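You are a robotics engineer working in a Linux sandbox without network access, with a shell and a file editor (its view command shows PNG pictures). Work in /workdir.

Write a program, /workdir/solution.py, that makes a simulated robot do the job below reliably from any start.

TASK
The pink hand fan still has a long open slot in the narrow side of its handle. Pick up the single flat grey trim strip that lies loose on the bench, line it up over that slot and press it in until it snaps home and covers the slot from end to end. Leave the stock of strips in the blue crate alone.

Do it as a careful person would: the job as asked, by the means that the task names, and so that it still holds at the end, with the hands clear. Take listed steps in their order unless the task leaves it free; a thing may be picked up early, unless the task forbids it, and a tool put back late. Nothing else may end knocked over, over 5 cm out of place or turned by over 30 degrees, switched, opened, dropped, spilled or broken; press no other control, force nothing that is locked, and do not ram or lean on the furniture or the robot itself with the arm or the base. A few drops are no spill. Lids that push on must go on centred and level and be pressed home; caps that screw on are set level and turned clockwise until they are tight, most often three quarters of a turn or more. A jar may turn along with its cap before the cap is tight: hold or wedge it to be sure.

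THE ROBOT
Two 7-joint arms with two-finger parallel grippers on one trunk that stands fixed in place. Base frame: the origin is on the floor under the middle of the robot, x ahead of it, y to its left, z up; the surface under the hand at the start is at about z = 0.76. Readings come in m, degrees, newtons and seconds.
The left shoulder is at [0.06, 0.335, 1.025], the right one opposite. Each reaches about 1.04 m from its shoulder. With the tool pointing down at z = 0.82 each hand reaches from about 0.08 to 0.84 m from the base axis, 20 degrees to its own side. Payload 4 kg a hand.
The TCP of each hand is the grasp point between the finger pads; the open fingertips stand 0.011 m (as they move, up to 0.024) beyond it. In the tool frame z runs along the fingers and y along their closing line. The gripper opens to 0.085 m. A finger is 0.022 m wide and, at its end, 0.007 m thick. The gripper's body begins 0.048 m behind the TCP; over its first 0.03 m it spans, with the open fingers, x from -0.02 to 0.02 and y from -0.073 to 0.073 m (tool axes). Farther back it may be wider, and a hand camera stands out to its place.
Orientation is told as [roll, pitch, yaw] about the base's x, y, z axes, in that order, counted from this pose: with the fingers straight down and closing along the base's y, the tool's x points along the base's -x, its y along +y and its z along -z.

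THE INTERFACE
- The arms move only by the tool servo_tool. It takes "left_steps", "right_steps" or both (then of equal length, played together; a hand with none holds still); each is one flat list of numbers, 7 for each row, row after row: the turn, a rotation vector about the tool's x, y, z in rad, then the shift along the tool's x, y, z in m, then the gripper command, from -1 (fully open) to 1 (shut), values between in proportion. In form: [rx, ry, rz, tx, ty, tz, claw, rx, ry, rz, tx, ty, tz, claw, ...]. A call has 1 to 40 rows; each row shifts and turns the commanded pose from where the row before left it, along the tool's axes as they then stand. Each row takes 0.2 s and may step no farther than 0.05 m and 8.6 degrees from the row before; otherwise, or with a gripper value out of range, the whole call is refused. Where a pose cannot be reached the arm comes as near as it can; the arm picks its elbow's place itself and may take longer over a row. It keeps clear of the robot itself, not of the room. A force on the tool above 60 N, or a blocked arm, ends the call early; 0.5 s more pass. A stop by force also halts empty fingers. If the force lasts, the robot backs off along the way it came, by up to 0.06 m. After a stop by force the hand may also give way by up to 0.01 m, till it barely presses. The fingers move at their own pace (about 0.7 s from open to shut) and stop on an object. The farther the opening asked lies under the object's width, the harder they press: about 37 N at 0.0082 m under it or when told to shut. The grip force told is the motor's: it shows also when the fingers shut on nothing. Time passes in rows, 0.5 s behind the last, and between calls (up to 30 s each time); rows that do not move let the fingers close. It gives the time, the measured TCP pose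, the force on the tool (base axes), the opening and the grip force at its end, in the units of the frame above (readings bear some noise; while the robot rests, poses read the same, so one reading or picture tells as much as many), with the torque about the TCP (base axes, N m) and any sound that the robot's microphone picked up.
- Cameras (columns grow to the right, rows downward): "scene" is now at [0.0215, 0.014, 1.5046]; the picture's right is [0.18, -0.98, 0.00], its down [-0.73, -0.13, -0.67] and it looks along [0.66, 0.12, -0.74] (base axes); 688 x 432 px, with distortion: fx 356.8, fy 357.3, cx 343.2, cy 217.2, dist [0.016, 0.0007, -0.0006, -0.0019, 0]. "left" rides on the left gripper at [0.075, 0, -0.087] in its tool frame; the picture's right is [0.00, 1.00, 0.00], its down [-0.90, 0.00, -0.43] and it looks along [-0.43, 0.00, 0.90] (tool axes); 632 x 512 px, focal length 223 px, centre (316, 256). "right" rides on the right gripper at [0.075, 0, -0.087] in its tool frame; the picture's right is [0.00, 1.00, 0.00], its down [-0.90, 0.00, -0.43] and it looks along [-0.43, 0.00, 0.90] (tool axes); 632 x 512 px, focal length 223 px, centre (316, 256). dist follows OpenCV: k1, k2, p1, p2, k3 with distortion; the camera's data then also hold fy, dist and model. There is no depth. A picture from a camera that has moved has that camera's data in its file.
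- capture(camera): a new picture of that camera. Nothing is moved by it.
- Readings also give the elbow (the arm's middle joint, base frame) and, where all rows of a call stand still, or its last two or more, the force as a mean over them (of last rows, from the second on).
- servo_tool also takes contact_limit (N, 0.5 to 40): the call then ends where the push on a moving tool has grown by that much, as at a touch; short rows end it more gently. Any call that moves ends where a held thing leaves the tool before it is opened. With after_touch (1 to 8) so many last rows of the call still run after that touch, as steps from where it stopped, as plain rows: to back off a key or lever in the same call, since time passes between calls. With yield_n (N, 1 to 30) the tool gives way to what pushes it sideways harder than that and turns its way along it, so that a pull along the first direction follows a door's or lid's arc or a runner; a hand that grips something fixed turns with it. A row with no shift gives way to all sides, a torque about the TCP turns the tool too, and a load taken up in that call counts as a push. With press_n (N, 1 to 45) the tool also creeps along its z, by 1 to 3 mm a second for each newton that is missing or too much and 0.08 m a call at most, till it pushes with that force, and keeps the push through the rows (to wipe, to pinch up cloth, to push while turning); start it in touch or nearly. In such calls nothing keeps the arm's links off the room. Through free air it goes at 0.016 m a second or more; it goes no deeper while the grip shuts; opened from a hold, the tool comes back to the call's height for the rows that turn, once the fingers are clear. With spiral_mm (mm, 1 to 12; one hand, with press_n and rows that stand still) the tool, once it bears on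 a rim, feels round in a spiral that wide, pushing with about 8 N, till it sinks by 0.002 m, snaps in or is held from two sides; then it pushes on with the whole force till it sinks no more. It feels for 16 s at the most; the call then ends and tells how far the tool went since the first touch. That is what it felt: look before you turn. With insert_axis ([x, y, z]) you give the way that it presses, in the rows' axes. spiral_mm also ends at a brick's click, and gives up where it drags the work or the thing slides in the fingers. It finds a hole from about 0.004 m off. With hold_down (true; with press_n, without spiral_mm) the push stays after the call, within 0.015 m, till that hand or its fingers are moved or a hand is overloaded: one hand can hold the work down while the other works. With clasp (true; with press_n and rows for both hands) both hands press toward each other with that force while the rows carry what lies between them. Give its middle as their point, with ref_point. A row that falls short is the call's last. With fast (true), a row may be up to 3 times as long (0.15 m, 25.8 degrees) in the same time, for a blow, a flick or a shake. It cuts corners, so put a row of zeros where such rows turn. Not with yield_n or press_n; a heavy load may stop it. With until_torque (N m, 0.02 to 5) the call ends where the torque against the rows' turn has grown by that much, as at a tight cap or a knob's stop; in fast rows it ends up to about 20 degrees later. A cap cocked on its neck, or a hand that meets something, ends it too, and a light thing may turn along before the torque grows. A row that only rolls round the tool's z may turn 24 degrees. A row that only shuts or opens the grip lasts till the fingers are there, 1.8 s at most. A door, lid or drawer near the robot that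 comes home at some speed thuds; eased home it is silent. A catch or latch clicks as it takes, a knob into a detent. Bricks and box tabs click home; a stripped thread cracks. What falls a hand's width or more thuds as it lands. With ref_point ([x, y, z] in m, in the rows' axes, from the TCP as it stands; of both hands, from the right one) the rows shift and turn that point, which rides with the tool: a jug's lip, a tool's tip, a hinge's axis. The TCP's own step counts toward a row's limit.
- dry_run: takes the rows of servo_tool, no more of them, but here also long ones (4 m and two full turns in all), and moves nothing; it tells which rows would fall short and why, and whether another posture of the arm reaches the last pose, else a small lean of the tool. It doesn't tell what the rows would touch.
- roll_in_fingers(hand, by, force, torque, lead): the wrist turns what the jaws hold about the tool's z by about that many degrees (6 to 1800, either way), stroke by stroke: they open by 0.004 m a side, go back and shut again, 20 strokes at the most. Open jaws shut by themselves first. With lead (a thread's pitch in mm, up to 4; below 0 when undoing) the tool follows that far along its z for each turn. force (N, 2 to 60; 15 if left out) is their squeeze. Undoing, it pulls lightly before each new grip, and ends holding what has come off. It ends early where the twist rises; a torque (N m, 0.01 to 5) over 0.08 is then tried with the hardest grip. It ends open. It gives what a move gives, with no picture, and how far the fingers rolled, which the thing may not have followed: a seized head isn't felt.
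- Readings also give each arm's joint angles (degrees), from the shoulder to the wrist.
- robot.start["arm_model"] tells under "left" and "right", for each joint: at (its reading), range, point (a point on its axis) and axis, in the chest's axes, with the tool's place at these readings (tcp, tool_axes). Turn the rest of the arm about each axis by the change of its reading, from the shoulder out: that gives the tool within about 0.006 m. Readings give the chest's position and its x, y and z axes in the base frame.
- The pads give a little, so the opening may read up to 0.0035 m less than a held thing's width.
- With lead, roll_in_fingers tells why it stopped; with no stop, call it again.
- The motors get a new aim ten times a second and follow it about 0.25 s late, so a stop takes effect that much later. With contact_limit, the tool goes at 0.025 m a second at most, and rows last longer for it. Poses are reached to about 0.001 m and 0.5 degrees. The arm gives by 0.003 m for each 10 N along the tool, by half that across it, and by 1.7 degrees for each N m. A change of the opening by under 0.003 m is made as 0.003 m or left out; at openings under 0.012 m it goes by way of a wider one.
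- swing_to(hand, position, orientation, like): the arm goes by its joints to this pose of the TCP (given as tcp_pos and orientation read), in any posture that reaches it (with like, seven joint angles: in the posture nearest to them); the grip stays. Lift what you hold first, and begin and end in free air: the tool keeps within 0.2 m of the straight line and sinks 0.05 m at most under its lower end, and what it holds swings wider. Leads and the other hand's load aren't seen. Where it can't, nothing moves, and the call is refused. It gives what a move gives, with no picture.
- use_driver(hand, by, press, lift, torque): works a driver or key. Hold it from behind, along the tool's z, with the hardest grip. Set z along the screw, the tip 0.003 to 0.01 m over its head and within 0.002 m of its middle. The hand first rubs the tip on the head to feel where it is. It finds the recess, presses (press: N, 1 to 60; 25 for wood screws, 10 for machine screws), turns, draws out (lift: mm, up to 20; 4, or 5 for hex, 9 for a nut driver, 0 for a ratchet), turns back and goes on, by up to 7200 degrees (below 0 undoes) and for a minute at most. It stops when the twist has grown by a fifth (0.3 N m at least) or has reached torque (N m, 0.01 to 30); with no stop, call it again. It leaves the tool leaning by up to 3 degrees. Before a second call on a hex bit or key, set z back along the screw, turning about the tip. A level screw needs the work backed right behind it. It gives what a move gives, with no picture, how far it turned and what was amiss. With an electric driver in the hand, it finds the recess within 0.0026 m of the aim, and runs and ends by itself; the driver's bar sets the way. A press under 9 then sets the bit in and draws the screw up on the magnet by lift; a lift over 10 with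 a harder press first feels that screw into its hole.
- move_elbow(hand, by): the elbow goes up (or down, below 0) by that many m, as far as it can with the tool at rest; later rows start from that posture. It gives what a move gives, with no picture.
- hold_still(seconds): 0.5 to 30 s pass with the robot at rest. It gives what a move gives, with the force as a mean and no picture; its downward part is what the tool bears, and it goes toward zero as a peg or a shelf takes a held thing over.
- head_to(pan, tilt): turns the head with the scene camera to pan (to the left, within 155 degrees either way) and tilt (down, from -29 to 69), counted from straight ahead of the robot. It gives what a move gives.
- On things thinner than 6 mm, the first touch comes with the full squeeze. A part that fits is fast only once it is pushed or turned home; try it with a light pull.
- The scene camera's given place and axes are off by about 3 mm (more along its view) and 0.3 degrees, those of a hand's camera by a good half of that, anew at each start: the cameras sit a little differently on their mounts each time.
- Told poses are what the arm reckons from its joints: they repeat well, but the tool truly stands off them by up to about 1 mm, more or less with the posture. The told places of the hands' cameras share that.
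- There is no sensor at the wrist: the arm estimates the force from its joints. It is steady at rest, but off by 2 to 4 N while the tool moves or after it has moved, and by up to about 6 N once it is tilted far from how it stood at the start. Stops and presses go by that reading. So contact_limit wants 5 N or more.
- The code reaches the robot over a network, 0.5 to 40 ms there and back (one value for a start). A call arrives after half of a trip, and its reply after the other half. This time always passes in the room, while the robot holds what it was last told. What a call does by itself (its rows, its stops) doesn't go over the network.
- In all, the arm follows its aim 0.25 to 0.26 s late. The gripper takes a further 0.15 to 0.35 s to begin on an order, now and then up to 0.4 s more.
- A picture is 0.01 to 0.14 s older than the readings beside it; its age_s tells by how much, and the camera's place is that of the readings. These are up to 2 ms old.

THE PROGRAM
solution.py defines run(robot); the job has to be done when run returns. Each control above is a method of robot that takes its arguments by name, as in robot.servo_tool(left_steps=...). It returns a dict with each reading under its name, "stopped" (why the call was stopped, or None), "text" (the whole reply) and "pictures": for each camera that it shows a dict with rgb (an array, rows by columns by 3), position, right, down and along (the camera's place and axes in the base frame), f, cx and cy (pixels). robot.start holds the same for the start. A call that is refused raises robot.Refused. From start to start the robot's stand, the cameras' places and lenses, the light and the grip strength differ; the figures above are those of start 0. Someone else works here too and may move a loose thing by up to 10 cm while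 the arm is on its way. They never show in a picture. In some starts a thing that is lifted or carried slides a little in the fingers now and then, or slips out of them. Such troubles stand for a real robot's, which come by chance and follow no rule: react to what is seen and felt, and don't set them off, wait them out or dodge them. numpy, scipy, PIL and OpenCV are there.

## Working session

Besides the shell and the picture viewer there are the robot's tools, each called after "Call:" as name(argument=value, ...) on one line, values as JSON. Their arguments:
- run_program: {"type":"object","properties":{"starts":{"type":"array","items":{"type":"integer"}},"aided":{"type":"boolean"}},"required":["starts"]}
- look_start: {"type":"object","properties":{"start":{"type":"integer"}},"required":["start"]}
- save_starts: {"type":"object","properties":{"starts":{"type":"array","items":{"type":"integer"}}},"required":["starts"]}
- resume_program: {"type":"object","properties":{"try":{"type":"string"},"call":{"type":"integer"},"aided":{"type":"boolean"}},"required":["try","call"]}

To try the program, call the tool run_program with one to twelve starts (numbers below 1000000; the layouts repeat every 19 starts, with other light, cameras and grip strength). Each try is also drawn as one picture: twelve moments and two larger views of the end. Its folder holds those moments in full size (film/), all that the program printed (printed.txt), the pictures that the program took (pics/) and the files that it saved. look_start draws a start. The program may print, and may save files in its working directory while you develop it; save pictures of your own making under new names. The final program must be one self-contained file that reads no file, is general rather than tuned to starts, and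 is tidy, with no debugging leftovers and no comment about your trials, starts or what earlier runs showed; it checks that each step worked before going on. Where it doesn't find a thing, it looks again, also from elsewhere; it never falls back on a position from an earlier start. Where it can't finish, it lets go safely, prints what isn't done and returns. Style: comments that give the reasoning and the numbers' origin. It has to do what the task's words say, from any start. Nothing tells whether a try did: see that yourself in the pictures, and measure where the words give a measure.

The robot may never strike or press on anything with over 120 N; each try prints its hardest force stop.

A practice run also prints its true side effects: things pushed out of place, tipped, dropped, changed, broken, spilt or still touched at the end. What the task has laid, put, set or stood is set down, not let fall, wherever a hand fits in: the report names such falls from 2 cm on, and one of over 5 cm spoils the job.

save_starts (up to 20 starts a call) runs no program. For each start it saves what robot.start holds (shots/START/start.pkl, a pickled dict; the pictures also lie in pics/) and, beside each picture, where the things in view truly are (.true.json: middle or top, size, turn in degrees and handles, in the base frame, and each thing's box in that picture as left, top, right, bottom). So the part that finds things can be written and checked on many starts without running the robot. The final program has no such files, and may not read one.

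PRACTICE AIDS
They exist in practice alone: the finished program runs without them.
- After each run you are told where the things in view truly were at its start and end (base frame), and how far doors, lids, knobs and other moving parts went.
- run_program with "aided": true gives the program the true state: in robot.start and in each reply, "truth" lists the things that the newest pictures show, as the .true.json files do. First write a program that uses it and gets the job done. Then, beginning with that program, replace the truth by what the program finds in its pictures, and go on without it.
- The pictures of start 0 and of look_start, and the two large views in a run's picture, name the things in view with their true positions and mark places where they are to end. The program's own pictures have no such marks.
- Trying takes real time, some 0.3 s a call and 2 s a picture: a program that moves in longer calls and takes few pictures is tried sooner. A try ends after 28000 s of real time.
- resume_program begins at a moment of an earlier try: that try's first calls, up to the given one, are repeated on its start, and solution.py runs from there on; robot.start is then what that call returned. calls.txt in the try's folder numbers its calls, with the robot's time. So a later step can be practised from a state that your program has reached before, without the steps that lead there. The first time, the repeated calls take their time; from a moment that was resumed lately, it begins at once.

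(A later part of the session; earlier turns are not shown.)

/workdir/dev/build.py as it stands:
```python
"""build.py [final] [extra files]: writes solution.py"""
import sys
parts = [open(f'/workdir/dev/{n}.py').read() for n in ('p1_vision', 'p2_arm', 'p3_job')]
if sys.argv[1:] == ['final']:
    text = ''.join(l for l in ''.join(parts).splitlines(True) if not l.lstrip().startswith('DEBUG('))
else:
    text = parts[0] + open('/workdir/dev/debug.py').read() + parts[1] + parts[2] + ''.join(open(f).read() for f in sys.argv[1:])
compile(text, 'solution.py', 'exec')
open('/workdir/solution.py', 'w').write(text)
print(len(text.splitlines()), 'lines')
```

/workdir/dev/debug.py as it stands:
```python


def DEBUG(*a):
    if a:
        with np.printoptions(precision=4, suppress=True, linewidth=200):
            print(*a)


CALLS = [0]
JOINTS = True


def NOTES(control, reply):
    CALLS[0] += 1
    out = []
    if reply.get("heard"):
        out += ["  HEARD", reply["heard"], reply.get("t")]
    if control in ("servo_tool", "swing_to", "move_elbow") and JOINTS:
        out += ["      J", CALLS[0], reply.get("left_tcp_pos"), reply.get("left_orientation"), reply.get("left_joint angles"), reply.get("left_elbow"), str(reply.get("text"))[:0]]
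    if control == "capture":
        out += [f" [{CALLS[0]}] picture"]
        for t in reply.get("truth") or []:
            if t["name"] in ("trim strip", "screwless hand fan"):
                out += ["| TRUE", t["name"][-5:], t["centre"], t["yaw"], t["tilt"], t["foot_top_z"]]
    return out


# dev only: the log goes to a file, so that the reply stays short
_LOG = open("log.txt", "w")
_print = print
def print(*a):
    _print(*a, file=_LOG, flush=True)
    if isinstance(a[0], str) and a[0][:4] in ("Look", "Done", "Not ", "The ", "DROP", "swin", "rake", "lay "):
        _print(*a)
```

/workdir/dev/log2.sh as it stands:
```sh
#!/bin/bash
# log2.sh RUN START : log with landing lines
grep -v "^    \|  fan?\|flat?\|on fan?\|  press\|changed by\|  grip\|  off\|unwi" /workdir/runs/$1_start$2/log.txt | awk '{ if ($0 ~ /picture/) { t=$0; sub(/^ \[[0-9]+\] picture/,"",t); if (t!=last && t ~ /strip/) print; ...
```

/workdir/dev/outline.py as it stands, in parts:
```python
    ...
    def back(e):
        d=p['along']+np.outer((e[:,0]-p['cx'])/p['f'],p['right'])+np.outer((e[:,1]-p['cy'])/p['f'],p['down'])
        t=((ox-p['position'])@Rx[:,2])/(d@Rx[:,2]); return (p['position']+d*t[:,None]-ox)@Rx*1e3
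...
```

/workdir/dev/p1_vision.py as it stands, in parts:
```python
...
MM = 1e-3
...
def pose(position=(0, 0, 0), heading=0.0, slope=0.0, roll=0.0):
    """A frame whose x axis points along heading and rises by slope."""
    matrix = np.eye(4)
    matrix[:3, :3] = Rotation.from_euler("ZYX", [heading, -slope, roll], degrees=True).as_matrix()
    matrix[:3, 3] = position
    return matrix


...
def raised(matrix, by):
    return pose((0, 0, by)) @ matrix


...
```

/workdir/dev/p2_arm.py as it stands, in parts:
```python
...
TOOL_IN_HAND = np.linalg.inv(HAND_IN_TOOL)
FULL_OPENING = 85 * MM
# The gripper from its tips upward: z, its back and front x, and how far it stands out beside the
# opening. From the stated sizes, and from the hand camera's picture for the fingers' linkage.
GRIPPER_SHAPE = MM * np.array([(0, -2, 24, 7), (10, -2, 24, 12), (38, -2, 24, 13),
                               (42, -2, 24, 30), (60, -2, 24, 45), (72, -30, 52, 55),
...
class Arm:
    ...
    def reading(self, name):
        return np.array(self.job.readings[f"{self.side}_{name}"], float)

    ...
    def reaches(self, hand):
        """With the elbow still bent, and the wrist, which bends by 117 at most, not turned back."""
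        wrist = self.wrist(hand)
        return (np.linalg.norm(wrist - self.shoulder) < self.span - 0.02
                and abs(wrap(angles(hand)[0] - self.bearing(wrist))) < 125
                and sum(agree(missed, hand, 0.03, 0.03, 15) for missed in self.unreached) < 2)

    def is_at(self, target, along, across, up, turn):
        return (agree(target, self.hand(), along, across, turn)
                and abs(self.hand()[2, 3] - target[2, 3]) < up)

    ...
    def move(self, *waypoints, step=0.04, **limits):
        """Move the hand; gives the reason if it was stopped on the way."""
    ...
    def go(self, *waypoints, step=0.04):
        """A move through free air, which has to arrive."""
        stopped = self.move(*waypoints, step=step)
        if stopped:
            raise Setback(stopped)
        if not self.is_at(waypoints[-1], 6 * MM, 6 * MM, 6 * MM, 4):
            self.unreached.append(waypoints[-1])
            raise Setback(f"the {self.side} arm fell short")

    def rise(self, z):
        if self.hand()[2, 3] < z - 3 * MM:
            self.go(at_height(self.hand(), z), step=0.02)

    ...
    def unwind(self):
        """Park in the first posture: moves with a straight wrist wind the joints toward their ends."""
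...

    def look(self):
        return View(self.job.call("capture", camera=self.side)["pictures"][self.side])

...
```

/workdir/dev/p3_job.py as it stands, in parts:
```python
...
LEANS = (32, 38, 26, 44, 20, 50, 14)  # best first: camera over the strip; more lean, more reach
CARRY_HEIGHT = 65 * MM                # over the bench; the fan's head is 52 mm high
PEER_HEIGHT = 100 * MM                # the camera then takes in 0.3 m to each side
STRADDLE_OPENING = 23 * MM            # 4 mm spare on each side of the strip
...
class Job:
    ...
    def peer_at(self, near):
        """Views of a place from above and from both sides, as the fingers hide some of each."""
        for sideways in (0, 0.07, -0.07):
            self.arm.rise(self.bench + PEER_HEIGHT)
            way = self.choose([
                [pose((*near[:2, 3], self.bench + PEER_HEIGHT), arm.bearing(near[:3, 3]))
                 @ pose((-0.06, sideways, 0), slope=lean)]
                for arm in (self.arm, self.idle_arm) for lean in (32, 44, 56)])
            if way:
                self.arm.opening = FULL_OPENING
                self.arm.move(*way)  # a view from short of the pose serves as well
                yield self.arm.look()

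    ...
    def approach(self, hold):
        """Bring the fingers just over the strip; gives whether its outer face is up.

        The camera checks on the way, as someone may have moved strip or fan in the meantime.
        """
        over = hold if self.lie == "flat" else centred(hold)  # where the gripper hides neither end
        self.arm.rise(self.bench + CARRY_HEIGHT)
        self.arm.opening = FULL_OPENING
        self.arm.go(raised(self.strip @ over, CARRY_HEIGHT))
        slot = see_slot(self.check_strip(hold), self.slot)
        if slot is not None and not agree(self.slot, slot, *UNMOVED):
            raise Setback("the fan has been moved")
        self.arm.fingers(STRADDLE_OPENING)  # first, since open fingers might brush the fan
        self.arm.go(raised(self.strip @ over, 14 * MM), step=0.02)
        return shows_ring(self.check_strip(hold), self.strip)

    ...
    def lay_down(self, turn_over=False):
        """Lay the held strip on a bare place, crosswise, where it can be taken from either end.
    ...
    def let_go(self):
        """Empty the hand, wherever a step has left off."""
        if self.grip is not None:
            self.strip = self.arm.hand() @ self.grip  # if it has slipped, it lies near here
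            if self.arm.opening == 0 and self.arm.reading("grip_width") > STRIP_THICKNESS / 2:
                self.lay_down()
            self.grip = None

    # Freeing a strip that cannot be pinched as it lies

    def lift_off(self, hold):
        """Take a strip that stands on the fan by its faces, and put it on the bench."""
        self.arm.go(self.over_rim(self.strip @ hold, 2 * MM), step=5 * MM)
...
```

```bash
cd /workdir && python3 - <<'E'
p='dev/p2_arm.py'; s=open(p).read()
s=s.replace('''        """With the elbow still bent, and the wrist, which bends by 117 at most, not turned back."""
        wrist = self.wrist(hand)
        return (np.linalg.norm(wrist - self.shoulder) < self.span - 0.02
''','''        """With the elbow bent by less than its 145, and the wrist (117 at most) not turned back."""
        wrist = self.wrist(hand)
        return (0.37 * self.span < np.linalg.norm(wrist - self.shoulder) < self.span - 0.02
''')
s=s.replace('''    def look(self):''','''    def hover(self, target):
        """Bring the empty hand over a pose.

        A wrist that has flipped on the way would soon reach a joint's end, so then it comes anew.
        """
        self.rise(self.job.bench + CARRY_HEIGHT)
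        self.move(raised(target, CARRY_HEIGHT))
        if self.reading("joint angles")[5] < 0:
            DEBUG("flipped", self.reading("joint angles"))
            self.unwind()
        if not self.is_at(raised(target, CARRY_HEIGHT), *ARRIVED):
            self.go(raised(target, CARRY_HEIGHT))

    def look(self):''')
s=s.replace("if not self.is_at(waypoints[-1], 6 * MM, 6 * MM, 6 * MM, 4):","if not self.is_at(waypoints[-1], *ARRIVED):")
s=s.replace('''FULL_OPENING = 85 * MM
''','''FULL_OPENING = 85 * MM
CARRY_HEIGHT = 65 * MM  # over the bench; the fan's head is 52 mm high
ARRIVED = (6 * MM, 6 * MM, 6 * MM, 4)  # along, across, up, turned: far more than friction leaves
''')
open(p,'w').write(s)
p='dev/p3_job.py'; s=open(p).read()
s=s.replace('''CARRY_HEIGHT = 65 * MM                # over the bench; the fan's head is 52 mm high
''','')
s=s.replace('''        self.arm.rise(self.bench + CARRY_HEIGHT)
        self.arm.opening = FULL_OPENING
        self.arm.go(raised(self.strip @ over, CARRY_HEIGHT))
''','''        self.arm.hover(self.strip @ over)
''')
s=s.replace('''        arm.rise(self.bench + CARRY_HEIGHT)
        arm.go(raised(stroke[0], CARRY_HEIGHT))
''','''        arm.hover(stroke[0])
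''')
s=s.replace('''        arm.rise(self.bench + CARRY_HEIGHT)
        arm.go(raised(way[0], CARRY_HEIGHT))
''','''        arm.hover(way[0])
''')
s=s.replace("for lean in (32, 44, 56)])","for lean in (32, 44, 56, 12)])")
s=s.replace('''                self.lay_down()
            self.grip = None
''','''                try:
                    self.lay_down()
                except Setback:
                    self.arm.unwind()
                    raise
            self.grip = None
''')
open(p,'w').write(s)
p='dev/p2_arm.py'; s=open(p).read()
s=s.replace('''        self.rise(self.job.bench + CARRY_HEIGHT)
        self.move(raised(target''','''        self.rise(self.job.bench + CARRY_HEIGHT)
        self.opening = FULL_OPENING
        self.move(raised(target''')
open(p,'w').write(s)
E
python3 dev/build.py
```

```text
1082 lines
```

Call:
resume_program(try="029_start5", call=106, aided=true)

```text
start 5: the program ran to its end; ended at 372 s after 94 calls; force stops 0; side effects: none; picture: runs/037_start5/film.png
truly, at the start (base frame, m): screwless hand fan middle [0.763, -0.079, 0.783], turned -18.0 degrees; trim strip middle [0.67, 0.05, 0.761], turned -90.0 degrees; charging cable middle [0.764, -0.17, 0.763]; red work block middle [0.8, -0.3, 0.775], turned -88.0 degrees; driver bit middle [0.703, -0.511, 0.777], turned to -0.0 degrees (shut 0.0, open 360.0); small screwdriver middle [0.841, -0.375, 0.764], turned -78.0 degrees
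truly, at the end (base frame, m): screwless hand fan middle [0.762, -0.077, 0.783], turned -13.0 degrees; driver bit middle [0.703, -0.511, 0.777], turned to -0.0 degrees (shut 0.0, open 360.0)
truly, parts that move: driver bit turns from 0 (shut) to 360 (open) degrees: -0 at the start, -0 to -0 on the way, -0 at the end; fan head turns from 0 (shut) to 80 (open) degrees: 0.2 at the start, 0.2 to 0.2 on the way, 0.2 at the end; fan button slides from 0 (shut) to 1 (open) mm: -0 at the start, -0 to -0 on the way, -0 at the end
lay down False [0.57 0.09 0.77]
rake [ 0.     -0.022  -0.0143] [64. 32.  0.]
Done: the strip has snapped home and covers the slot.
```

Call:
resume_program(try="029_start10", call=114, aided=true)

```text
start 10: the program ran to its end; ended at 364 s after 84 calls; force stops 0; side effects: none; picture: runs/038_start10/film.png
truly, at the start (base frame, m): screwless hand fan middle [0.713, -0.079, 0.783], turned -18.0 degrees; trim strip middle [0.62, 0.05, 0.761], turned -90.0 degrees
truly, at the end (base frame, m): screwless hand fan middle [0.713, -0.078, 0.783], turned -18.0 degrees; driver bit middle [0.653, -0.511, 0.777], turned to -0.0 degrees (shut 0.0, open 360.0)
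truly, parts that move: driver bit turns from 0 (shut) to 360 (open) degrees: -0 at the start, -0 to -0 on the way, -0 at the end; fan button slides from 0 (shut) to 1 (open) mm: -0 at the start, -0 to -0 on the way, -0 at the end; fan head turns from 0 (shut) to 80 (open) degrees: 0.2 at the start, 0.2 to 0.2 on the way, 0.2 at the end
lay down False [0.53 0.09 0.77]
rake [ 0.     -0.022  -0.0143] [62. 32.  0.]
Done: the strip has snapped home and covers the slot.
```

```bash
cd /workdir && dev/log2.sh 037 5 | grep -v landed; grep "  J " runs/037_start5/log.txt | cut -c1-130 | awk 'NR%3==1' | head -30
```

```text
 [6] picture | TRUE d fan [0.762, -0.076, 0.783] -13.0 3 [0.76, 0.806] | TRUE strip [0.733, -0.067, 0.806] -23.0 80 [0.798, 0.813]
  unsettled? 0.45 (array([0.369 , 0.056 , 0.7743]), np.float64(98.00000000000001))
 [14] picture | TRUE d fan [0.762, -0.076, 0.783] -13.0 3 [0.76, 0.806] | TRUE strip [0.733, -0.067, 0.806] -23.0 80 [0.798, 0.813]
found upright on the fan [ 0.7347 -0.0673  0.8074] [-22.331    3.1177   0.3956] slot [ 0.7526 -0.0732  0.7994] [-13.3095   3.1411  -0.0979]
hold left [-0. 32.  0.]
  faces 0.0024 31.8
lay down False [0.57 0.09 0.77]
  unwound [ -3.6   5.9  11.2  99.4  -1.5  75.2 115. ] 244.1 None
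 [30] picture | TRUE d fan [0.762, -0.077, 0.783] -13.0 3 [0.76, 0.806] | TRUE strip [0.59, 0.129, 0.767] -116.0 90 [0.76, 0.774]
  unsettled? 0.81 (array([0.592 , 0.132 , 0.7743]), np.float64(64.0))
found unsettled [0.592  0.132  0.7743] [64. -0.  0.] slot [ 0.7533 -0.0746  0.8001] [-12.8911   3.2045  -0.0441]
rake [ 0.     -0.022  -0.0143] [64. 32.  0.]
  unwound [  0.3   6.   15.5  99.6  -1.8  75.2 115.4] 293.6 None
 [46] picture | TRUE d fan [0.762, -0.077, 0.783] -13.0 3 [0.76, 0.806] | TRUE strip [0.559, 0.143, 0.761] -106.0 0 [0.76, 0.762]
found flat [0.5604 0.1427 0.7593] [-106.1079   -0.0172    0.0006] slot [ 0.7529 -0.074   0.7992] [-13.0467   3.2081  -0.0408]
hold left [-0. 32.  0.]
  pinched 0.0144 30.1 bench 0.7599177647852994
 [63] picture | TRUE d fan [0.762, -0.077, 0.783] -13.0 3 [0.76, 0.806] | TRUE strip [0.646, -0.048, 0.826] -13.0 4 [0.822, 0.83]
 [65] picture | TRUE d fan [0.762, -0.077, 0.783] -13.0 3 [0.76, 0.806] | TRUE strip [0.75, -0.075, 0.813] -13.0 1 [0.811, 0.816]
 [72] picture | TRUE d fan [0.762, -0.077, 0.783] -13.0 3 [0.76, 0.806] | TRUE strip [0.751, -0.075, 0.807] -13.0 1 [0.805, 0.809]
 [74] picture | TRUE d fan [0.762, -0.077, 0.783] -13.0 3 [0.76, 0.806] | TRUE strip [0.752, -0.075, 0.807] -13.0 1 [0.805, 0.809]
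 [77] picture | TRUE d fan [0.762, -0.077, 0.783] -13.0 3 [0.76, 0.806] | TRUE strip [0.751, -0.074, 0.807] -13.0 2 [0.804, 0.809]
 [81] picture | TRUE d fan [0.762, -0.077, 0.783] -13.0 3 [0.76, 0.806] | TRUE strip [0.751, -0.074, 0.802] -13.0 3 [0.799, 0.806]
  covers (array([-0.62, -0.07,  0.96]), array([-0.06,  0.14, -0.04]))
  HEARD snap 361.6       J 90 [0.7497, -0.0741, 0.8276] [0.6, 34.6, 167.2] [48.4, 61.7, 32.1, 61.8, -27.7, 29.8, -6.6] [0.312, 0.056, 1.221] 
 [93] picture | TRUE d fan [0.762, -0.077, 0.783] -13.0 3 [0.76, 0.806] | TRUE strip [0.751, -0.075, 0.801] -13.0 3 [0.798, 0.805]
  covers (array([ 0.03, -0.18,  1.31]), array([ 0.08, -0.05,  0.01]))
Done: the strip has snapped home and covers the slot.
      J 1 [0.397, 0.4084, 1.0506] [0.2, 0.3, 80.0] [-0.7, 5.9, 14.3, 99.6, -1.7, 75.1, 115.4] [0.1041, 0.3361, 1.443] 
      J 7 [0.2965, 0.1189, 0.886] [0.0, 11.9, 137.7] [64.8, 9.0, 26.7, 135.1, -11.2, 25.4, 13.1] [0.0949, 0.2711, 1.4401] 
      J 13 [0.698, -0.0409, 0.8864] [-0.1, 31.5, 149.1] [38.3, 47.3, 16.1, 74.7, -24.9, 29.3, 18.9] [0.307, 0.142, 1.309] 
      J 18 [0.7317, -0.066, 0.8456] [-0.5, 35.2, 157.5] [44.0, 55.3, 22.8, 69.8, -25.5, 23.8, 6.3] [0.3139, 0.0928, 1.262] 
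      J 22 [0.729, -0.0655, 0.851] [-0.5, 35.2, 157.5] [44.3, 54.6, 22.9, 70.2, -25.1, 24.1, 6.0] [0.311, 0.0941, 1.2661] 
      J 25 [0.5912, 0.1313, 0.7929] [0.1, 32.3, 64.0] [-8.5, 61.9, -28.2, 68.8, -6.6, 63.4, 111.4] [0.4249, 0.39, 1.2262] 
      J 28 [0.3967, 0.4079, 1.0508] [0.3, 0.5, 80.1] [-3.6, 5.9, 11.2, 99.4, -1.5, 75.2, 115.0] [0.1039, 0.3379, 1.4429] 
      J 33 [0.5428, 0.1814, 0.8866] [0.1, 31.8, 154.4] [2.9, 24.5, -12.9, 122.0, -24.0, 3.2, 36.1] [0.233, 0.327, 1.4078] 
      J 38 [0.6101, 0.1196, 0.8509] [-0.2, 32.2, -116.1] [67.1, 72.0, 77.8, 71.9, -39.1, 70.9, -68.6] [0.226, -0.036, 1.1489] 
      J 41 [0.6101, 0.1188, 0.7859] [0.0, 31.7, -116.1] [66.9, 77.3, 75.2, 73.7, -43.4, 66.0, -69.4] [0.2311, -0.045, 1.1109] 
      J 44 [0.3967, 0.4083, 1.0502] [0.4, 0.4, 80.2] [0.3, 6.0, 15.5, 99.6, -1.8, 75.2, 115.4] [0.106, 0.3349, 1.4429] 
      J 49 [0.5612, 0.1461, 0.8492] [-0.1, 32.0, 74.0] [-19.4, 54.5, -41.9, 82.3, 1.5, 55.6, 95.8] [0.3791, 0.4501, 1.272] 
      J 54 [0.5598, 0.1458, 0.7962] [0.1, 32.0, 73.7] [-18.7, 59.4, -40.4, 83.7, 3.2, 50.4, 97.5] [0.3992, 0.452, 1.242] 
      J 57 [0.5598, 0.1461, 0.7861] [0.1, 31.9, 73.7] [-18.6, 60.4, -40.1, 83.8, 3.6, 49.4, 97.8] [0.4031, 0.452, 1.2361] 
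      J 60 [0.5595, 0.1447, 0.7968] [-0.4, 31.8, 73.4] [-18.7, 59.2, -40.5, 84.2, 3.4, 49.7, 97.5] [0.3983, 0.452, 1.244] 
      J 64 [0.747, -0.0744, 0.8382] [0.4, 33.2, 166.7] [48.5, 61.1, 33.3, 60.3, -28.4, 33.5, -5.9] [0.31, 0.057, 1.2251] 
      J 68 [0.7481, -0.0739, 0.8313] [-0.2, 33.1, 166.9] [48.8, 62.1, 33.9, 59.7, -28.0, 33.7, -7.0] [0.311, 0.053, 1.219] 
      J 71 [0.7482, -0.0747, 0.8313] [0.2, 33.1, 167.0] [48.5, 61.9, 33.2, 59.9, -28.1, 33.3, -6.8] [0.3119, 0.0551, 1.2201] 
      J 76 [0.7483, -0.074, 0.8313] [0.1, 33.5, 166.9] [48.6, 61.7, 33.2, 60.6, -27.9, 32.4, -6.8] [0.311, 0.0552, 1.2209] 
      J 80 [0.749, -0.074, 0.8424] [0.1, 33.5, 166.9] [48.6, 61.0, 33.5, 59.9, -27.4, 33.8, -7.1] [0.3089, 0.0573, 1.2249] 
      J 84 [0.7498, -0.0742, 0.8296] [0.3, 33.3, 167.0] [48.2, 62.0, 32.7, 59.9, -27.5, 32.8, -7.1] [0.313, 0.0561, 1.2191] 
      J 87 [0.7499, -0.0744, 0.829] [0.4, 33.9, 167.1] [48.3, 61.9, 32.6, 60.6, -27.5, 31.6, -7.0] [0.3131, 0.056, 1.2202] 
  HEARD snap 361.6       J 90 [0.7497, -0.0741, 0.8276] [0.6, 34.6, 167.2] [48.4, 61.7, 32.1, 61.8, -27.7, 29.8, -6.6] [0.312, 0.0
      J 94 [0.4009, 0.4089, 1.0558] [0.1, -0.2, 79.8] [2.2, 5.9, 17.2, 98.6, -1.6, 75.7, 115.4] [0.1051, 0.3339, 1.4432] 
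```

Call:
run_program(starts=[14,15,16,17,18,19,20,21,22,23,24,25], aided=true)

```text
start 14: the program ran to its end; ended at 77 s after 45 calls; force stops 0; side effects: none; picture: runs/039_start14/film.png
truly, at the start (base frame, m): screwless hand fan middle [0.763, -0.078, 0.783], turned -18.0 degrees; trim strip middle [0.67, 0.05, 0.761], turned -90.0 degrees; charging cable middle [0.764, -0.17, 0.763]; red work block middle [0.8, -0.3, 0.775], turned -87.0 degrees; small screwdriver middle [0.841, -0.374, 0.764], turned -78.0 degrees
truly, at the end (base frame, m): screwless hand fan middle [0.763, -0.079, 0.783], turned -18.0 degrees; driver bit middle [0.703, -0.511, 0.777], turned to -0.0 degrees (shut 0.0, open 360.0)
truly, parts that move: fan head turns from 0 (shut) to 80 (open) degrees: 0 at the start, 0 to 0 on the way, 0 at the end; fan button slides from 0 (shut) to 1 (open) mm: -0 at the start, -0 to -0 on the way, -0 at the end; driver bit turns from 0 (shut) to 360 (open) degrees: -0 at the start, -0 to -0 on the way, -0 at the end
Done: the strip has snapped home and covers the slot.

start 15: the program ran to its end; ended at 276 s after 145 calls; force stops 0; side effects: none; picture: runs/039_start15/film.png
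truly, at the start (base frame, m): screwless hand fan middle [0.763, -0.078, 0.783], turned -18.0 degrees; trim strip middle [0.67, 0.05, 0.761], turned -90.0 degrees
truly, at the end (base frame, m): screwless hand fan middle [0.763, -0.079, 0.783], turned -18.0 degrees; driver bit middle [0.703, -0.511, 0.777], turned to -0.0 degrees (shut 0.0, open 360.0)
truly, parts that move: driver bit turns from 0 (shut) to 360 (open) degrees: -0 at the start, -0 to -0 on the way, -0 at the end; fan head turns from 0 (shut) to 80 (open) degrees: 0 at the start, 0 to 0 on the way, 0 at the end; fan button slides from 0 (shut) to 1 (open) mm: -0 at the start, -0 to -0 on the way, -0 at the end
Looking again: stopped in row 6 (left hand): the held thing left the tool; the commanded pose is now the measured one
lay down False [0.53   0.09   0.7707]
lay down True [0.53   0.09   0.7705]
Looking again: stopped in row 12 (left hand): the held thing left the tool; the commanded pose is now the measured one
lay down True [0.53   0.09   0.7705]
Done: the strip has snapped home and covers the slot.

start 16: the program ran to its end; ended at 84 s after 54 calls; force stops 0; side effects: none; picture: runs/039_start16/film.png
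truly, at the start (base frame, m): screwless hand fan middle [0.763, -0.078, 0.783], turned -18.0 degrees; charging cable middle [0.764, -0.17, 0.763]; red work block middle [0.8, -0.3, 0.775], turned -87.0 degrees; trim strip middle [0.67, 0.05, 0.761], turned -90.0 degrees; small screwdriver middle [0.841, -0.374, 0.764], turned -78.0 degrees; fan head middle [0.847, -0.106, 0.788], turned to 0.0 degrees (shut 0.0, open 80.0); driver bit middle [0.703, -0.511, 0.777], turned to -0.0 degrees (shut 0.0, open 360.0); charging plug middle [0.86, -0.171, 0.765], turned -91.0 degrees
truly, at the end (base frame, m): screwless hand fan middle [0.763, -0.079, 0.783], turned -18.0 degrees; driver bit middle [0.703, -0.511, 0.777], turned to -0.0 degrees (shut 0.0, open 360.0)
truly, parts that move: fan head turns from 0 (shut) to 80 (open) degrees: 0 at the start, 0 to 0 on the way, 0 at the end; driver bit turns from 0 (shut) to 360 (open) degrees: -0 at the start, -0 to -0 on the way, -0 at the end; fan button slides from 0 (shut) to 1 (open) mm: -0 at the start, -0 to -0 on the way, -0 at the end
Done: the strip has snapped home and covers the slot.

start 17: the program ran to its end; ended at 165 s after 92 calls; force stops 0; side effects: none; picture: runs/039_start17/film.png
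truly, at the start (base frame, m): screwless hand fan middle [0.763, -0.078, 0.783], turned -18.0 degrees; trim strip middle [0.67, 0.05, 0.761], turned -90.0 degrees
truly, at the end (base frame, m): screwless hand fan middle [0.764, -0.081, 0.783], turned -17.0 degrees; driver bit middle [0.703, -0.511, 0.777], turned to -0.0 degrees (shut 0.0, open 360.0); small screw middle [0.708, -0.357, 0.761], turned 30.0 degrees
truly, parts that move: driver bit turns from 0 (shut) to 360 (open) degrees: -0 at the start, -0 to -0 on the way, -0 at the end; fan head turns from 0 (shut) to 80 (open) degrees: 0 at the start, 0 to 0 on the way, 0 at the end; fan button slides from 0 (shut) to 1 (open) mm: -0 at the start, -0 to -0 on the way, -0 at the end
Looking again: stopped in row 9 (left hand): the held thing left the tool; the commanded pose is now the measured one
lay down True [0.53   0.09   0.7696]
Done: the strip has snapped home and covers the slot.

start 18: the program ran to its end; ended at 586 s after 296 calls; force stops 0; side effects: none; picture: runs/039_start18/film.png
truly, at the start (base frame, m): screwless hand fan middle [0.763, -0.079, 0.783], turned -18.0 degrees; trim strip middle [0.67, 0.05, 0.761], turned -90.0 degrees; charging cable middle [0.764, -0.17, 0.763]; red work block middle [0.8, -0.3, 0.775], turned -88.0 degrees
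truly, at the end (base frame, m): screwless hand fan middle [0.782, -0.044, 0.783], turned -39.0 degrees; driver bit middle [0.703, -0.511, 0.777], turned to -0.0 degrees (shut 0.0, open 360.0)
truly, parts that move: driver bit turns from 0 (shut) to 360 (open) degrees: -0 at the start, -0 to -0 on the way, -0 at the end; fan head turns from 0 (shut) to 80 (open) degrees: 0 at the start, 0 to 0.2 on the way, 0.2 at the end; fan button slides from 0 (shut) to 1 (open) mm: -0 at the start, -0 to -0 on the way, -0 at the end
Looking again: stopped in row 3 (left hand): the held thing left the tool; the commanded pose is now the measured one
lay down False [0.55   0.11   0.7698]
lay down True [0.55   0.11   0.7702]
Looking again: stopped in row 7 (left hand): the held thing left the tool; the commanded pose is now the measured one
lay down False [0.55   0.11   0.7699]
swing -21.0
lay down True [0.53   0.09   0.7699]
Looking again: stopped in row 6 (left hand): the held thing left the tool; the commanded pose is now the measured one
lay down False [0.55   0.11   0.7698]
Looking again: stopped in row 14 (left hand): the held thing left the tool; the commanded pose is now the measured one
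rake [ 0.      0.022  -0.0142] [-42.  32.   0.]
lay down True [0.55   0.11   0.7698]
Looking again: stopped in row 4 (left hand): the held thing left the tool; the commanded pose is now the measured one
Done: the strip has snapped home and covers the slot.

start 19: the program ran to its end; ended at 77 s after 45 calls; force stops 0; side effects: none; picture: runs/039_start19/film.png
truly, at the start (base frame, m): screwless hand fan middle [0.813, -0.079, 0.783], turned -18.0 degrees; trim strip middle [0.72, 0.05, 0.761], turned -90.0 degrees; charging cable middle [0.814, -0.17, 0.763]; red work block middle [0.85, -0.3, 0.775], turned -88.0 degrees
truly, at the end (base frame, m): screwless hand fan middle [0.813, -0.079, 0.783], turned -18.0 degrees
truly, parts that move: fan head turns from 0 (shut) to 80 (open) degrees: 0 at the start, 0 to 0 on the way, 0 at the end; fan button slides from 0 (shut) to 1 (open) mm: -0 at the start, -0 to -0 on the way, -0 at the end
Done: the strip has snapped home and covers the slot.

start 20: the program ran to its end; ended at 454 s after 243 calls; force stops 0; side effects: none; picture: runs/039_start20/film.png
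truly, at the start (base frame, m): screwless hand fan middle [0.713, -0.079, 0.783], turned -18.0 degrees; trim strip middle [0.62, 0.05, 0.761], turned -90.0 degrees; charging cable middle [0.714, -0.17, 0.763]; red work block middle [0.75, -0.3, 0.775], turned -88.0 degrees; driver bit middle [0.653, -0.511, 0.777], turned to -0.0 degrees (shut 0.0, open 360.0); small screwdriver middle [0.791, -0.375, 0.764], turned -78.0 degrees; fan head middle [0.797, -0.106, 0.788], turned to 0.0 degrees (shut 0.0, open 80.0); charging plug middle [0.81, -0.171, 0.765], turned -91.0 degrees
truly, at the end (base frame, m): screwless hand fan middle [0.713, -0.078, 0.783], turned -18.0 degrees; driver bit middle [0.653, -0.511, 0.777], turned to -0.0 degrees (shut 0.0, open 360.0)
truly, parts that move: driver bit turns from 0 (shut) to 360 (open) degrees: -0 at the start, -0 to -0 on the way, -0 at the end; fan head turns from 0 (shut) to 80 (open) degrees: 0 at the start, 0 to 0 on the way, 0 at the end; fan button slides from 0 (shut) to 1 (open) mm: -0 at the start, -0 to -0 on the way, -0 at the end
Looking again: stopped in row 3 (left hand): the held thing left the tool; the commanded pose is now the measured one
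lay down False [0.49   0.11   0.7702]
Looking again: stopped in row 7 (left hand): the held thing left the tool; the commanded pose is now the measured one
Looking again: the strip is no longer where it lay
Looking again: the strip is no longer where it lay
Looking again: stopped in row 4 (left hand): the held thing left the tool; the commanded pose is now the measured one
rake [ 0.03   -0.022  -0.0011] [60.5717 14.      0.    ]
lay down True [0.49   0.11   0.7699]
Looking again: stopped in row 28 (left hand): the held thing left the tool; the commanded pose is now the measured one
lay down True [ 0.47 -0.09  0.77]
Looking again: stopped in row 34 (right hand): the held thing left the tool; the commanded pose is now the measured one
lay down False [ 0.47 -0.09  0.77]
lay down True [ 0.47 -0.11  0.77]
Looking again: stopped in row 11 (right hand): the held thing left the tool; the commanded pose is now the measured one
lay down True [ 0.51   -0.17    0.7698]
Done: the strip has snapped home and covers the slot.

start 21: the program ran to its end; ended at 74 s after 45 calls; force stops 0; side effects: none; picture: runs/039_start21/film.png
truly, at the start (base frame, m): screwless hand fan middle [0.763, -0.078, 0.783], turned -18.0 degrees; trim strip middle [0.67, 0.05, 0.761], turned -90.0 degrees
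truly, at the end (base frame, m): screwless hand fan middle [0.763, -0.079, 0.783], turned -18.0 degrees; driver bit middle [0.703, -0.511, 0.777], turned to -0.0 degrees (shut 0.0, open 360.0)
truly, parts that move: driver bit turns from 0 (shut) to 360 (open) degrees: -0 at the start, -0 to -0 on the way, -0 at the end; fan head turns from 0 (shut) to 80 (open) degrees: 0 at the start, 0 to 0 on the way, 0 at the end; fan button slides from 0 (shut) to 1 (open) mm: -0 at the start, -0 to -0 on the way, -0 at the end
Done: the strip has snapped home and covers the slot.

start 22: the program ran to its end; ended at 80 s after 45 calls; force stops 0; side effects: none; picture: runs/039_start22/film.png
truly, at the start (base frame, m): screwless hand fan middle [0.813, -0.078, 0.783], turned -18.0 degrees; trim strip middle [0.72, 0.05, 0.761], turned -90.0 degrees; charging cable middle [0.814, -0.17, 0.763]; red work block middle [0.85, -0.3, 0.775], turned -87.0 degrees; small screwdriver middle [0.891, -0.374, 0.764], turned -78.0 degrees
truly, at the end (base frame, m): screwless hand fan middle [0.813, -0.079, 0.783], turned -18.0 degrees
truly, parts that move: fan head turns from 0 (shut) to 80 (open) degrees: 0 at the start, 0 to 0.1 on the way, 0.1 at the end; fan button slides from 0 (shut) to 1 (open) mm: -0 at the start, -0 to -0 on the way, -0 at the end
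Done: the strip has snapped home and covers the slot.

start 23: the program ran to its end; ended at 74 s after 46 calls; force stops 0; side effects: none; picture: runs/039_start23/film.png
truly, at the start (base frame, m): screwless hand fan middle [0.713, -0.079, 0.783], turned -18.0 degrees; trim strip middle [0.62, 0.05, 0.761], turned -90.0 degrees; charging cable middle [0.714, -0.17, 0.763]; red work block middle [0.75, -0.3, 0.775], turned -88.0 degrees; fan head middle [0.797, -0.106, 0.788], turned to 0.0 degrees (shut 0.0, open 80.0); charging plug middle [0.81, -0.171, 0.765], turned -91.0 degrees; driver bit middle [0.653, -0.511, 0.777], turned to -0.0 degrees (shut 0.0, open 360.0)
truly, at the end (base frame, m): screwless hand fan middle [0.713, -0.079, 0.783], turned -18.0 degrees; driver bit middle [0.653, -0.511, 0.777], turned to -0.0 degrees (shut 0.0, open 360.0)
truly, parts that move: fan head turns from 0 (shut) to 80 (open) degrees: 0 at the start, 0 to 0 on the way, 0 at the end; driver bit turns from 0 (shut) to 360 (open) degrees: -0 at the start, -0 to -0 on the way, -0 at the end; fan button slides from 0 (shut) to 1 (open) mm: -0 at the start, -0 to -0 on the way, -0 at the end
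Done: the strip has snapped home and covers the slot.

start 24: the program ran to its end; ended at 188 s after 109 calls; force stops 0; side effects: none; picture: runs/039_start24/film.png
truly, at the start (base frame, m): screwless hand fan middle [0.763, -0.079, 0.783], turned -18.0 degrees; trim strip middle [0.67, 0.05, 0.761], turned -90.0 degrees; charging cable middle [0.764, -0.17, 0.763]; red work block middle [0.8, -0.3, 0.775], turned -88.0 degrees; small screwdriver middle [0.841, -0.375, 0.764], turned -78.0 degrees; driver bit middle [0.703, -0.511, 0.777], turned to -0.0 degrees (shut 0.0, open 360.0); fan head middle [0.847, -0.106, 0.788], turned to 0.0 degrees (shut 0.0, open 80.0)
truly, at the end (base frame, m): screwless hand fan middle [0.763, -0.079, 0.783], turned -18.0 degrees; driver bit middle [0.703, -0.511, 0.777], turned to -0.0 degrees (shut 0.0, open 360.0); small screw middle [0.708, -0.357, 0.761], turned 30.0 degrees
truly, parts that move: driver bit turns from 0 (shut) to 360 (open) degrees: -0 at the start, -0 to -0 on the way, -0 at the end; fan head turns from 0 (shut) to 80 (open) degrees: 0 at the start, 0 to 0 on the way, 0 at the end; fan button slides from 0 (shut) to 1 (open) mm: -0 at the start, -0 to -0 on the way, -0 at the end
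Looking again: stopped in row 3 (left hand): the held thing left the tool; the commanded pose is now the measured one
Looking again: stopped in row 4 (left hand): the held thing left the tool; the commanded pose is now the measured one
lay down True [0.53   0.09   0.7699]
Done: the strip has snapped home and covers the slot.

start 25: the program ran to its end; ended at 79 s after 47 calls; force stops 0; side effects: none; picture: runs/039_start25/film.png
truly, at the start (base frame, m): screwless hand fan middle [0.813, -0.079, 0.783], turned -18.0 degrees; charging cable middle [0.814, -0.17, 0.763]; trim strip middle [0.72, 0.05, 0.761], turned -90.0 degrees
truly, at the end (base frame, m): screwless hand fan middle [0.813, -0.079, 0.783], turned -18.0 degrees
truly, parts that move: fan head turns from 0 (shut) to 80 (open) degrees: 0 at the start, 0 to 0 on the way, 0 at the end; fan button slides from 0 (shut) to 1 (open) mm: -0 at the start, -0 to -0 on the way, -0 at the end; driver bit turns from 0 (shut) to 360 (open) degrees: -0 at the start, -0 to -0 on the way, -0 at the end
Done: the strip has snapped home and covers the slot.
```

```bash
cd /workdir && dev/log2.sh 039 20 | grep -v "landed\|Looking again: stopped\|unwound" | sed 's/TRUE d fan \[0.713, -0.07[89], 0.783\] -18.0 3 \[0.76, 0.806\] | //; s/stopped: stopped in//; s/the commanded pose is now the measured o//; s/ slot \[.*//' | cut -c1-150
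```

```text
 [6] picture | TRUE strip [0.62, 0.05, 0.761] -90.0 0 [0.76, 0.762]
found flat [0.6234 0.051  0.7605] [-89.8869  -0.0321   0.0187]
hold left [-0. 32. -0.]
  pinched 0.0143 24.0 bench 0.7602238133750892
   row 3 (left hand): the held thing left the tool;  [0.6221 0.0492 0.8251]
lay down False [0.49   0.11   0.7702]
 [29] picture | TRUE strip [0.65, 0.039, 0.761] -108.0 0 [0.76, 0.762]
found flat [0.6537 0.0394 0.7603] [-108.3234   -0.0395    0.0374]
hold left [-0. 32.  0.]
  pinched 0.0143 24.3 bench 0.7598180127816839
 [46] picture | TRUE strip [0.6, -0.039, 0.826] -18.0 3 [0.822, 0.83]
   row 7 (left hand): the held thing left the tool;  [ 0.7047 -0.0759  0.8094]
 [50] picture | TRUE strip [0.681, -0.071, 0.803] -31.0 3 [0.799, 0.806]
found on the fan [ 0.6837 -0.0695  0.8013] [-30.7724   3.1717   0.5742]
hold left [-0. 32. -0.]
Looking again: the strip is no longer where it lay
found on the fan [ 0.6835 -0.0699  0.8008] [-30.6275   3.1707   0.5639]
hold left [ 0. 32. -0.]
Looking again: the strip is no longer where it lay
found on the fan [ 0.6832 -0.0697  0.8015] [-30.754    3.2734   0.5762]
hold left [-0. 32.  0.]
  pinched 0.014 24.5 bench 0.7598180127816839
   row 4 (left hand): the held thing left the tool;  [ 0.6304 -0.0514  0.8257]
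 [87] picture | TRUE strip [0.649, -0.045, 0.761] 61.0 180 [0.76, 0.762]
found flat [ 0.6523 -0.0438  0.761 ] [60.5717 -0.0537 -0.0174]
hold left None
hold left None
rake [ 0.03   -0.022  -0.0011] [60.5717 14.      0.    ]
 [99] picture | TRUE strip [0.631, -0.04, 0.761] 85.0 180 [0.76, 0.762]
found flat [ 0.6318 -0.0421  0.7632] [85.3888  0.0109 -0.0121]
hold right None
hold left [180.  50.   0.]
  pinched 0.0143 23.8 bench 0.7598880719485529
lay down True [0.49   0.11   0.7699]
   row 28 (left hand): the held thing left the tool; the commanded pose is now the measured  [0.4916 0.1124 0.8476]
 [120] picture | TRUE strip [0.393, 0.178, 0.761] -67.0 180 [0.76, 0.762]
found flat [0.3962 0.1793 0.7603] [-66.7619   0.0316  -0.0116]
hold left [-0. 26.  0.]
hold right [180.  50.   0.]
  pinched 0.0143 23.4 bench 0.760026897475624
lay down True [ 0.47 -0.09  0.77]
   row 34 (right hand): the held thing left the tool; the commanded pose is now the measured [ 0.4612 -0.0741  0.8442]
lay down False [ 0.47 -0.09  0.77]
 [149] picture | TRUE strip [0.496, -0.13, 0.761] -58.0 180 [0.76, 0.762]
found flat [ 0.4961 -0.1322  0.7634] [-58.227    0.0096   0.0174]
hold right [ 0. 32. -0.]
hold right [ 0. 50. -0.]
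  pinched 0.0143 23.5 bench 0.7600269210209715
lay down True [ 0.47 -0.11  0.77]
   row 11 (right hand): the held thing left the tool; the commanded pose is now the measured [ 0.5023 -0.1689  0.8088]
 [176] picture | TRUE strip [0.517, -0.137, 0.761] 89.0 180 [0.76, 0.762]
found flat [ 0.5166 -0.1395  0.7635] [89.4386 -0.0126 -0.0156]
hold right [ 0. 32.  0.]
hold right [-0. 50.  0.]
  pinched 0.0143 24.2 bench 0.7598268974756239
lay down True [ 0.51   -0.17    0.7698]
 [203] picture | TRUE strip [0.495, -0.127, 0.761] -71.0 0 [0.76, 0.762]
found flat [ 0.4953 -0.1293  0.763 ] [-71.1037   0.0037   0.0154]
hold right [ 0. 32. -0.]
  pinched 0.0143 23.3 bench 0.760236118238749
 [220] picture | TRUE strip [0.598, -0.045, 0.826] -18.0 5 [0.822, 0.83]
 [222] picture | TRUE strip [0.703, -0.076, 0.811] -18.0 4 [0.809, 0.813]
 [225] picture | TRUE strip [0.702, -0.076, 0.807] -18.0 4 [0.805, 0.809]
 [227] picture | TRUE strip [0.703, -0.075, 0.807] -18.0 4 [0.804, 0.809]
 [231] picture | TRUE strip [0.702, -0.075, 0.802] -18.0 3 [0.799, 0.806]
  covers (array([-0.76,  0.08, -0.08]), array([ 0.08,  0.16, -0.03]))
  HEARD snap 443.5       J 239 [0.3996, 0.408, 1.0559] [0.2, -0.2, 79.7] [-71.3, 33.2, -93.8, 96.6, 33.3, 86.9, 74.8] [0.1211, 0.5469, 1.38] 
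 [242] picture | TRUE strip [0.702, -0.075, 0.801] -18.0 3 [0.798, 0.805]
  covers (array([-0.4 ,  0.06,  0.01]), array([0.24, 0.08, 0.  ]))
Done: the strip has snapped home and covers the slot.
```

View /workdir/runs/039_start20/film.png

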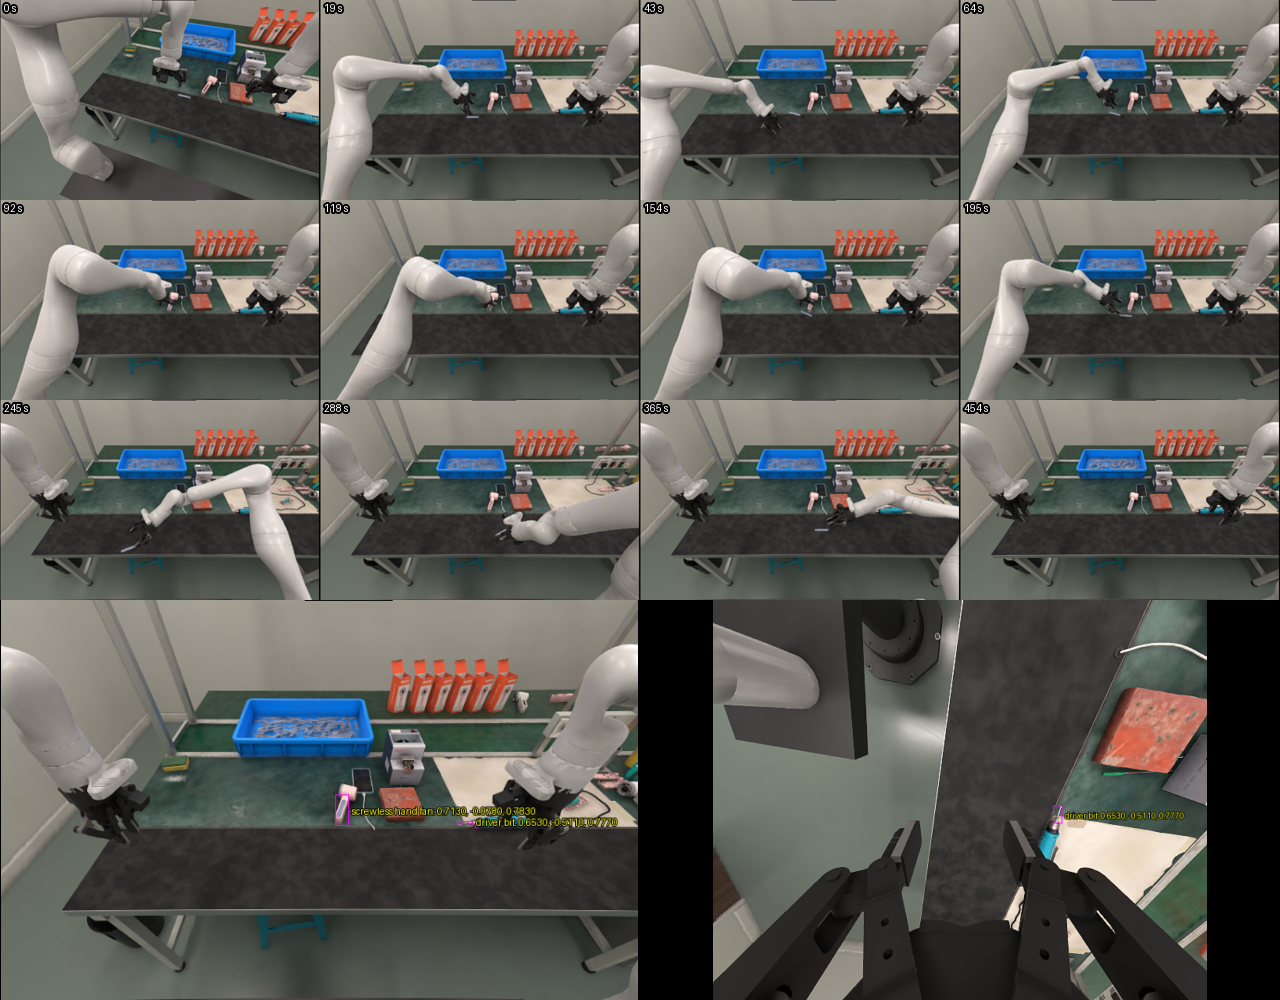

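```bash
cd /workdir && cat dev/x_grip.py; for r in 021 022 024; do for d in runs/${r}_start*; do echo $d $(tail -c 1500 $d/solution.py | grep -c "x_grip\|CYCLE\|trial") $(grep -c "held thing left" $d/printed.txt); done; done; head -30 runs/024_start4/printed.txt | cut -c1-160
```

```text
# dev only: is the pinch sound? pick, carry and lay down with two squeezes in turn
def run(robot):
    global PINCH_OPENING
    job = Job(robot)
    view = job.survey(pan=0)
    job.slot = fan_candidates(view, BENCH_ZONE, 3 * MM)[0][1]
    job.strip = strip_candidates(view, BENCH_ZONE, 3 * MM)[0][1]
    job.bare = bare_places(view)
    job.find_fan()
    for k in range(12):
        PINCH_OPENING = (0, 8.5 * MM)[k % 2]
        try:
            job.let_go()
            job.find_strip()
            if job.lie != "flat":
                _print("lie", job.lie); job.rake(job.choose_stroke()); continue
            hold = job.choose_hold(MIDDLE_HOLDS)
            job.arm.rise(job.bench + CARRY_HEIGHT)
            job.arm.opening = STRADDLE_OPENING
            job.arm.go(raised(job.strip @ hold, CARRY_HEIGHT), raised(job.strip @ hold, 14 * MM))
            job.strip = see_flat_strip(job.arm.look(), job.strip)
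            job.pinch(hold)
            arm = job.arm
            f = float(arm.reading("grasp_force")); w = float(arm.reading("grip_width")); t0 = job.readings["t"]
            try:
                arm.rise(job.bench + CARRY_HEIGHT)
                h = arm.hand()
                arm.go(pose((0, 0.08, 0)) @ h @ pose(), h, step=0.02)
                job.measure_grip(arm.look(), ON_BENCH, (8, 3, 3, 1, 1.5, 0.2))
                g = np.linalg.inv(job.grip)
                for _ in range(3):
                    arm.go(pose((0, 0.04, -0.02)) @ h, h, step=0.02)
                job.measure_grip(arm.look(), ON_BENCH, (8, 3, 3, 1, 1.5, 0.2))
                g2 = np.linalg.inv(job.grip)
                _print(k, PINCH_OPENING, f, w, "kept", (g[:3, 3] * 1e3).round(1), angles(g).round(1), (g2[:3, 3] * 1e3).round(1), angles(g2).round(1))
                arm.go(raised(h, -55 * MM), step=0.02); arm.touch_down(20 * MM); arm.fingers(30 * MM); job.strip = arm.hand() @ job.grip; job.grip = None
            except Setback as s:
                _print(k, PINCH_OPENING, f, w, "LOST after", round(job.readings["t"] - t0, 1), str(s)[:60])
        except Setback as s:
            _print(k, "setback", s)
runs/021_start0 0 0
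runs/021_start1 0 0
runs/021_start2 0 0
runs/021_start3 0 0
runs/021_start5 0 0
runs/021_start7 0 2
runs/022_start0 0 0
runs/022_start1 0 0
runs/022_start2 0 0
runs/022_start4 0 2
runs/022_start5 0 0
runs/022_start6 0 0
runs/024_start4 0 6
runs/024_start6 0 6
runs/024_start7 0 3
runs/024_start9 0 3
0 0 35.0 0.0144 kept [-1.2  0.2 -2.3] [-0.2 31.6  0. ] [-0.9  0.3 -2.4] [-0.2 31.5  0. ]
1 0.0085 21.0 0.0144 LOST after 1.6 stopped in row 1 (left hand): the held thing left the tool; 
2 0 34.6 0.0144 kept [-0.9  0.3 -2.5] [ 0.1 32.8 -0. ] [-0.9  0.3 -2. ] [ 0.1 33.1 -0. ]
3 0.0085 17.5 0.0144 LOST after 8.8 stopped in row 6 (left hand): the held thing left the tool; 
4 0 34.5 0.0144 kept [-0.   0.3 -3.6] [ 0.5 30.5  0. ] [-0.2  0.3 -2.8] [-0.1 31.5  0. ]
5 0.0085 17.7 0.0144 LOST after 3.8 stopped in row 10 (left hand): the held thing left the tool;
6 0 35.2 0.0144 LOST after 6.7 stopped in row 5 (left hand): the held thing left the tool; 
7 0.0085 20.6 0.0144 kept [-0.7  0.3 -1.9] [ 0.  34.8 -0. ] [-0.7  0.1 -1.8] [ 0.1 35.7 -0. ]
8 0 34.6 0.0144 kept [-1.5  0.1 -1.7] [-0.5 33.8  0. ] [-1.4  0.1 -1.8] [-0.5 34.1  0. ]
9 0.0085 20.6 0.0144 LOST after 6.2 stopped in row 3 (left hand): the held thing left the tool; 
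10 0 34.5 0.0144 kept [-0.   0.2 -2.2] [-0.3 31.3  0. ] [ 0.1  0.2 -2.4] [-0.3 31.   0. ]
11 0.0085 20.0 0.0144 LOST after 4.9 stopped in row 4 (left hand): the held thing left the tool; 
```

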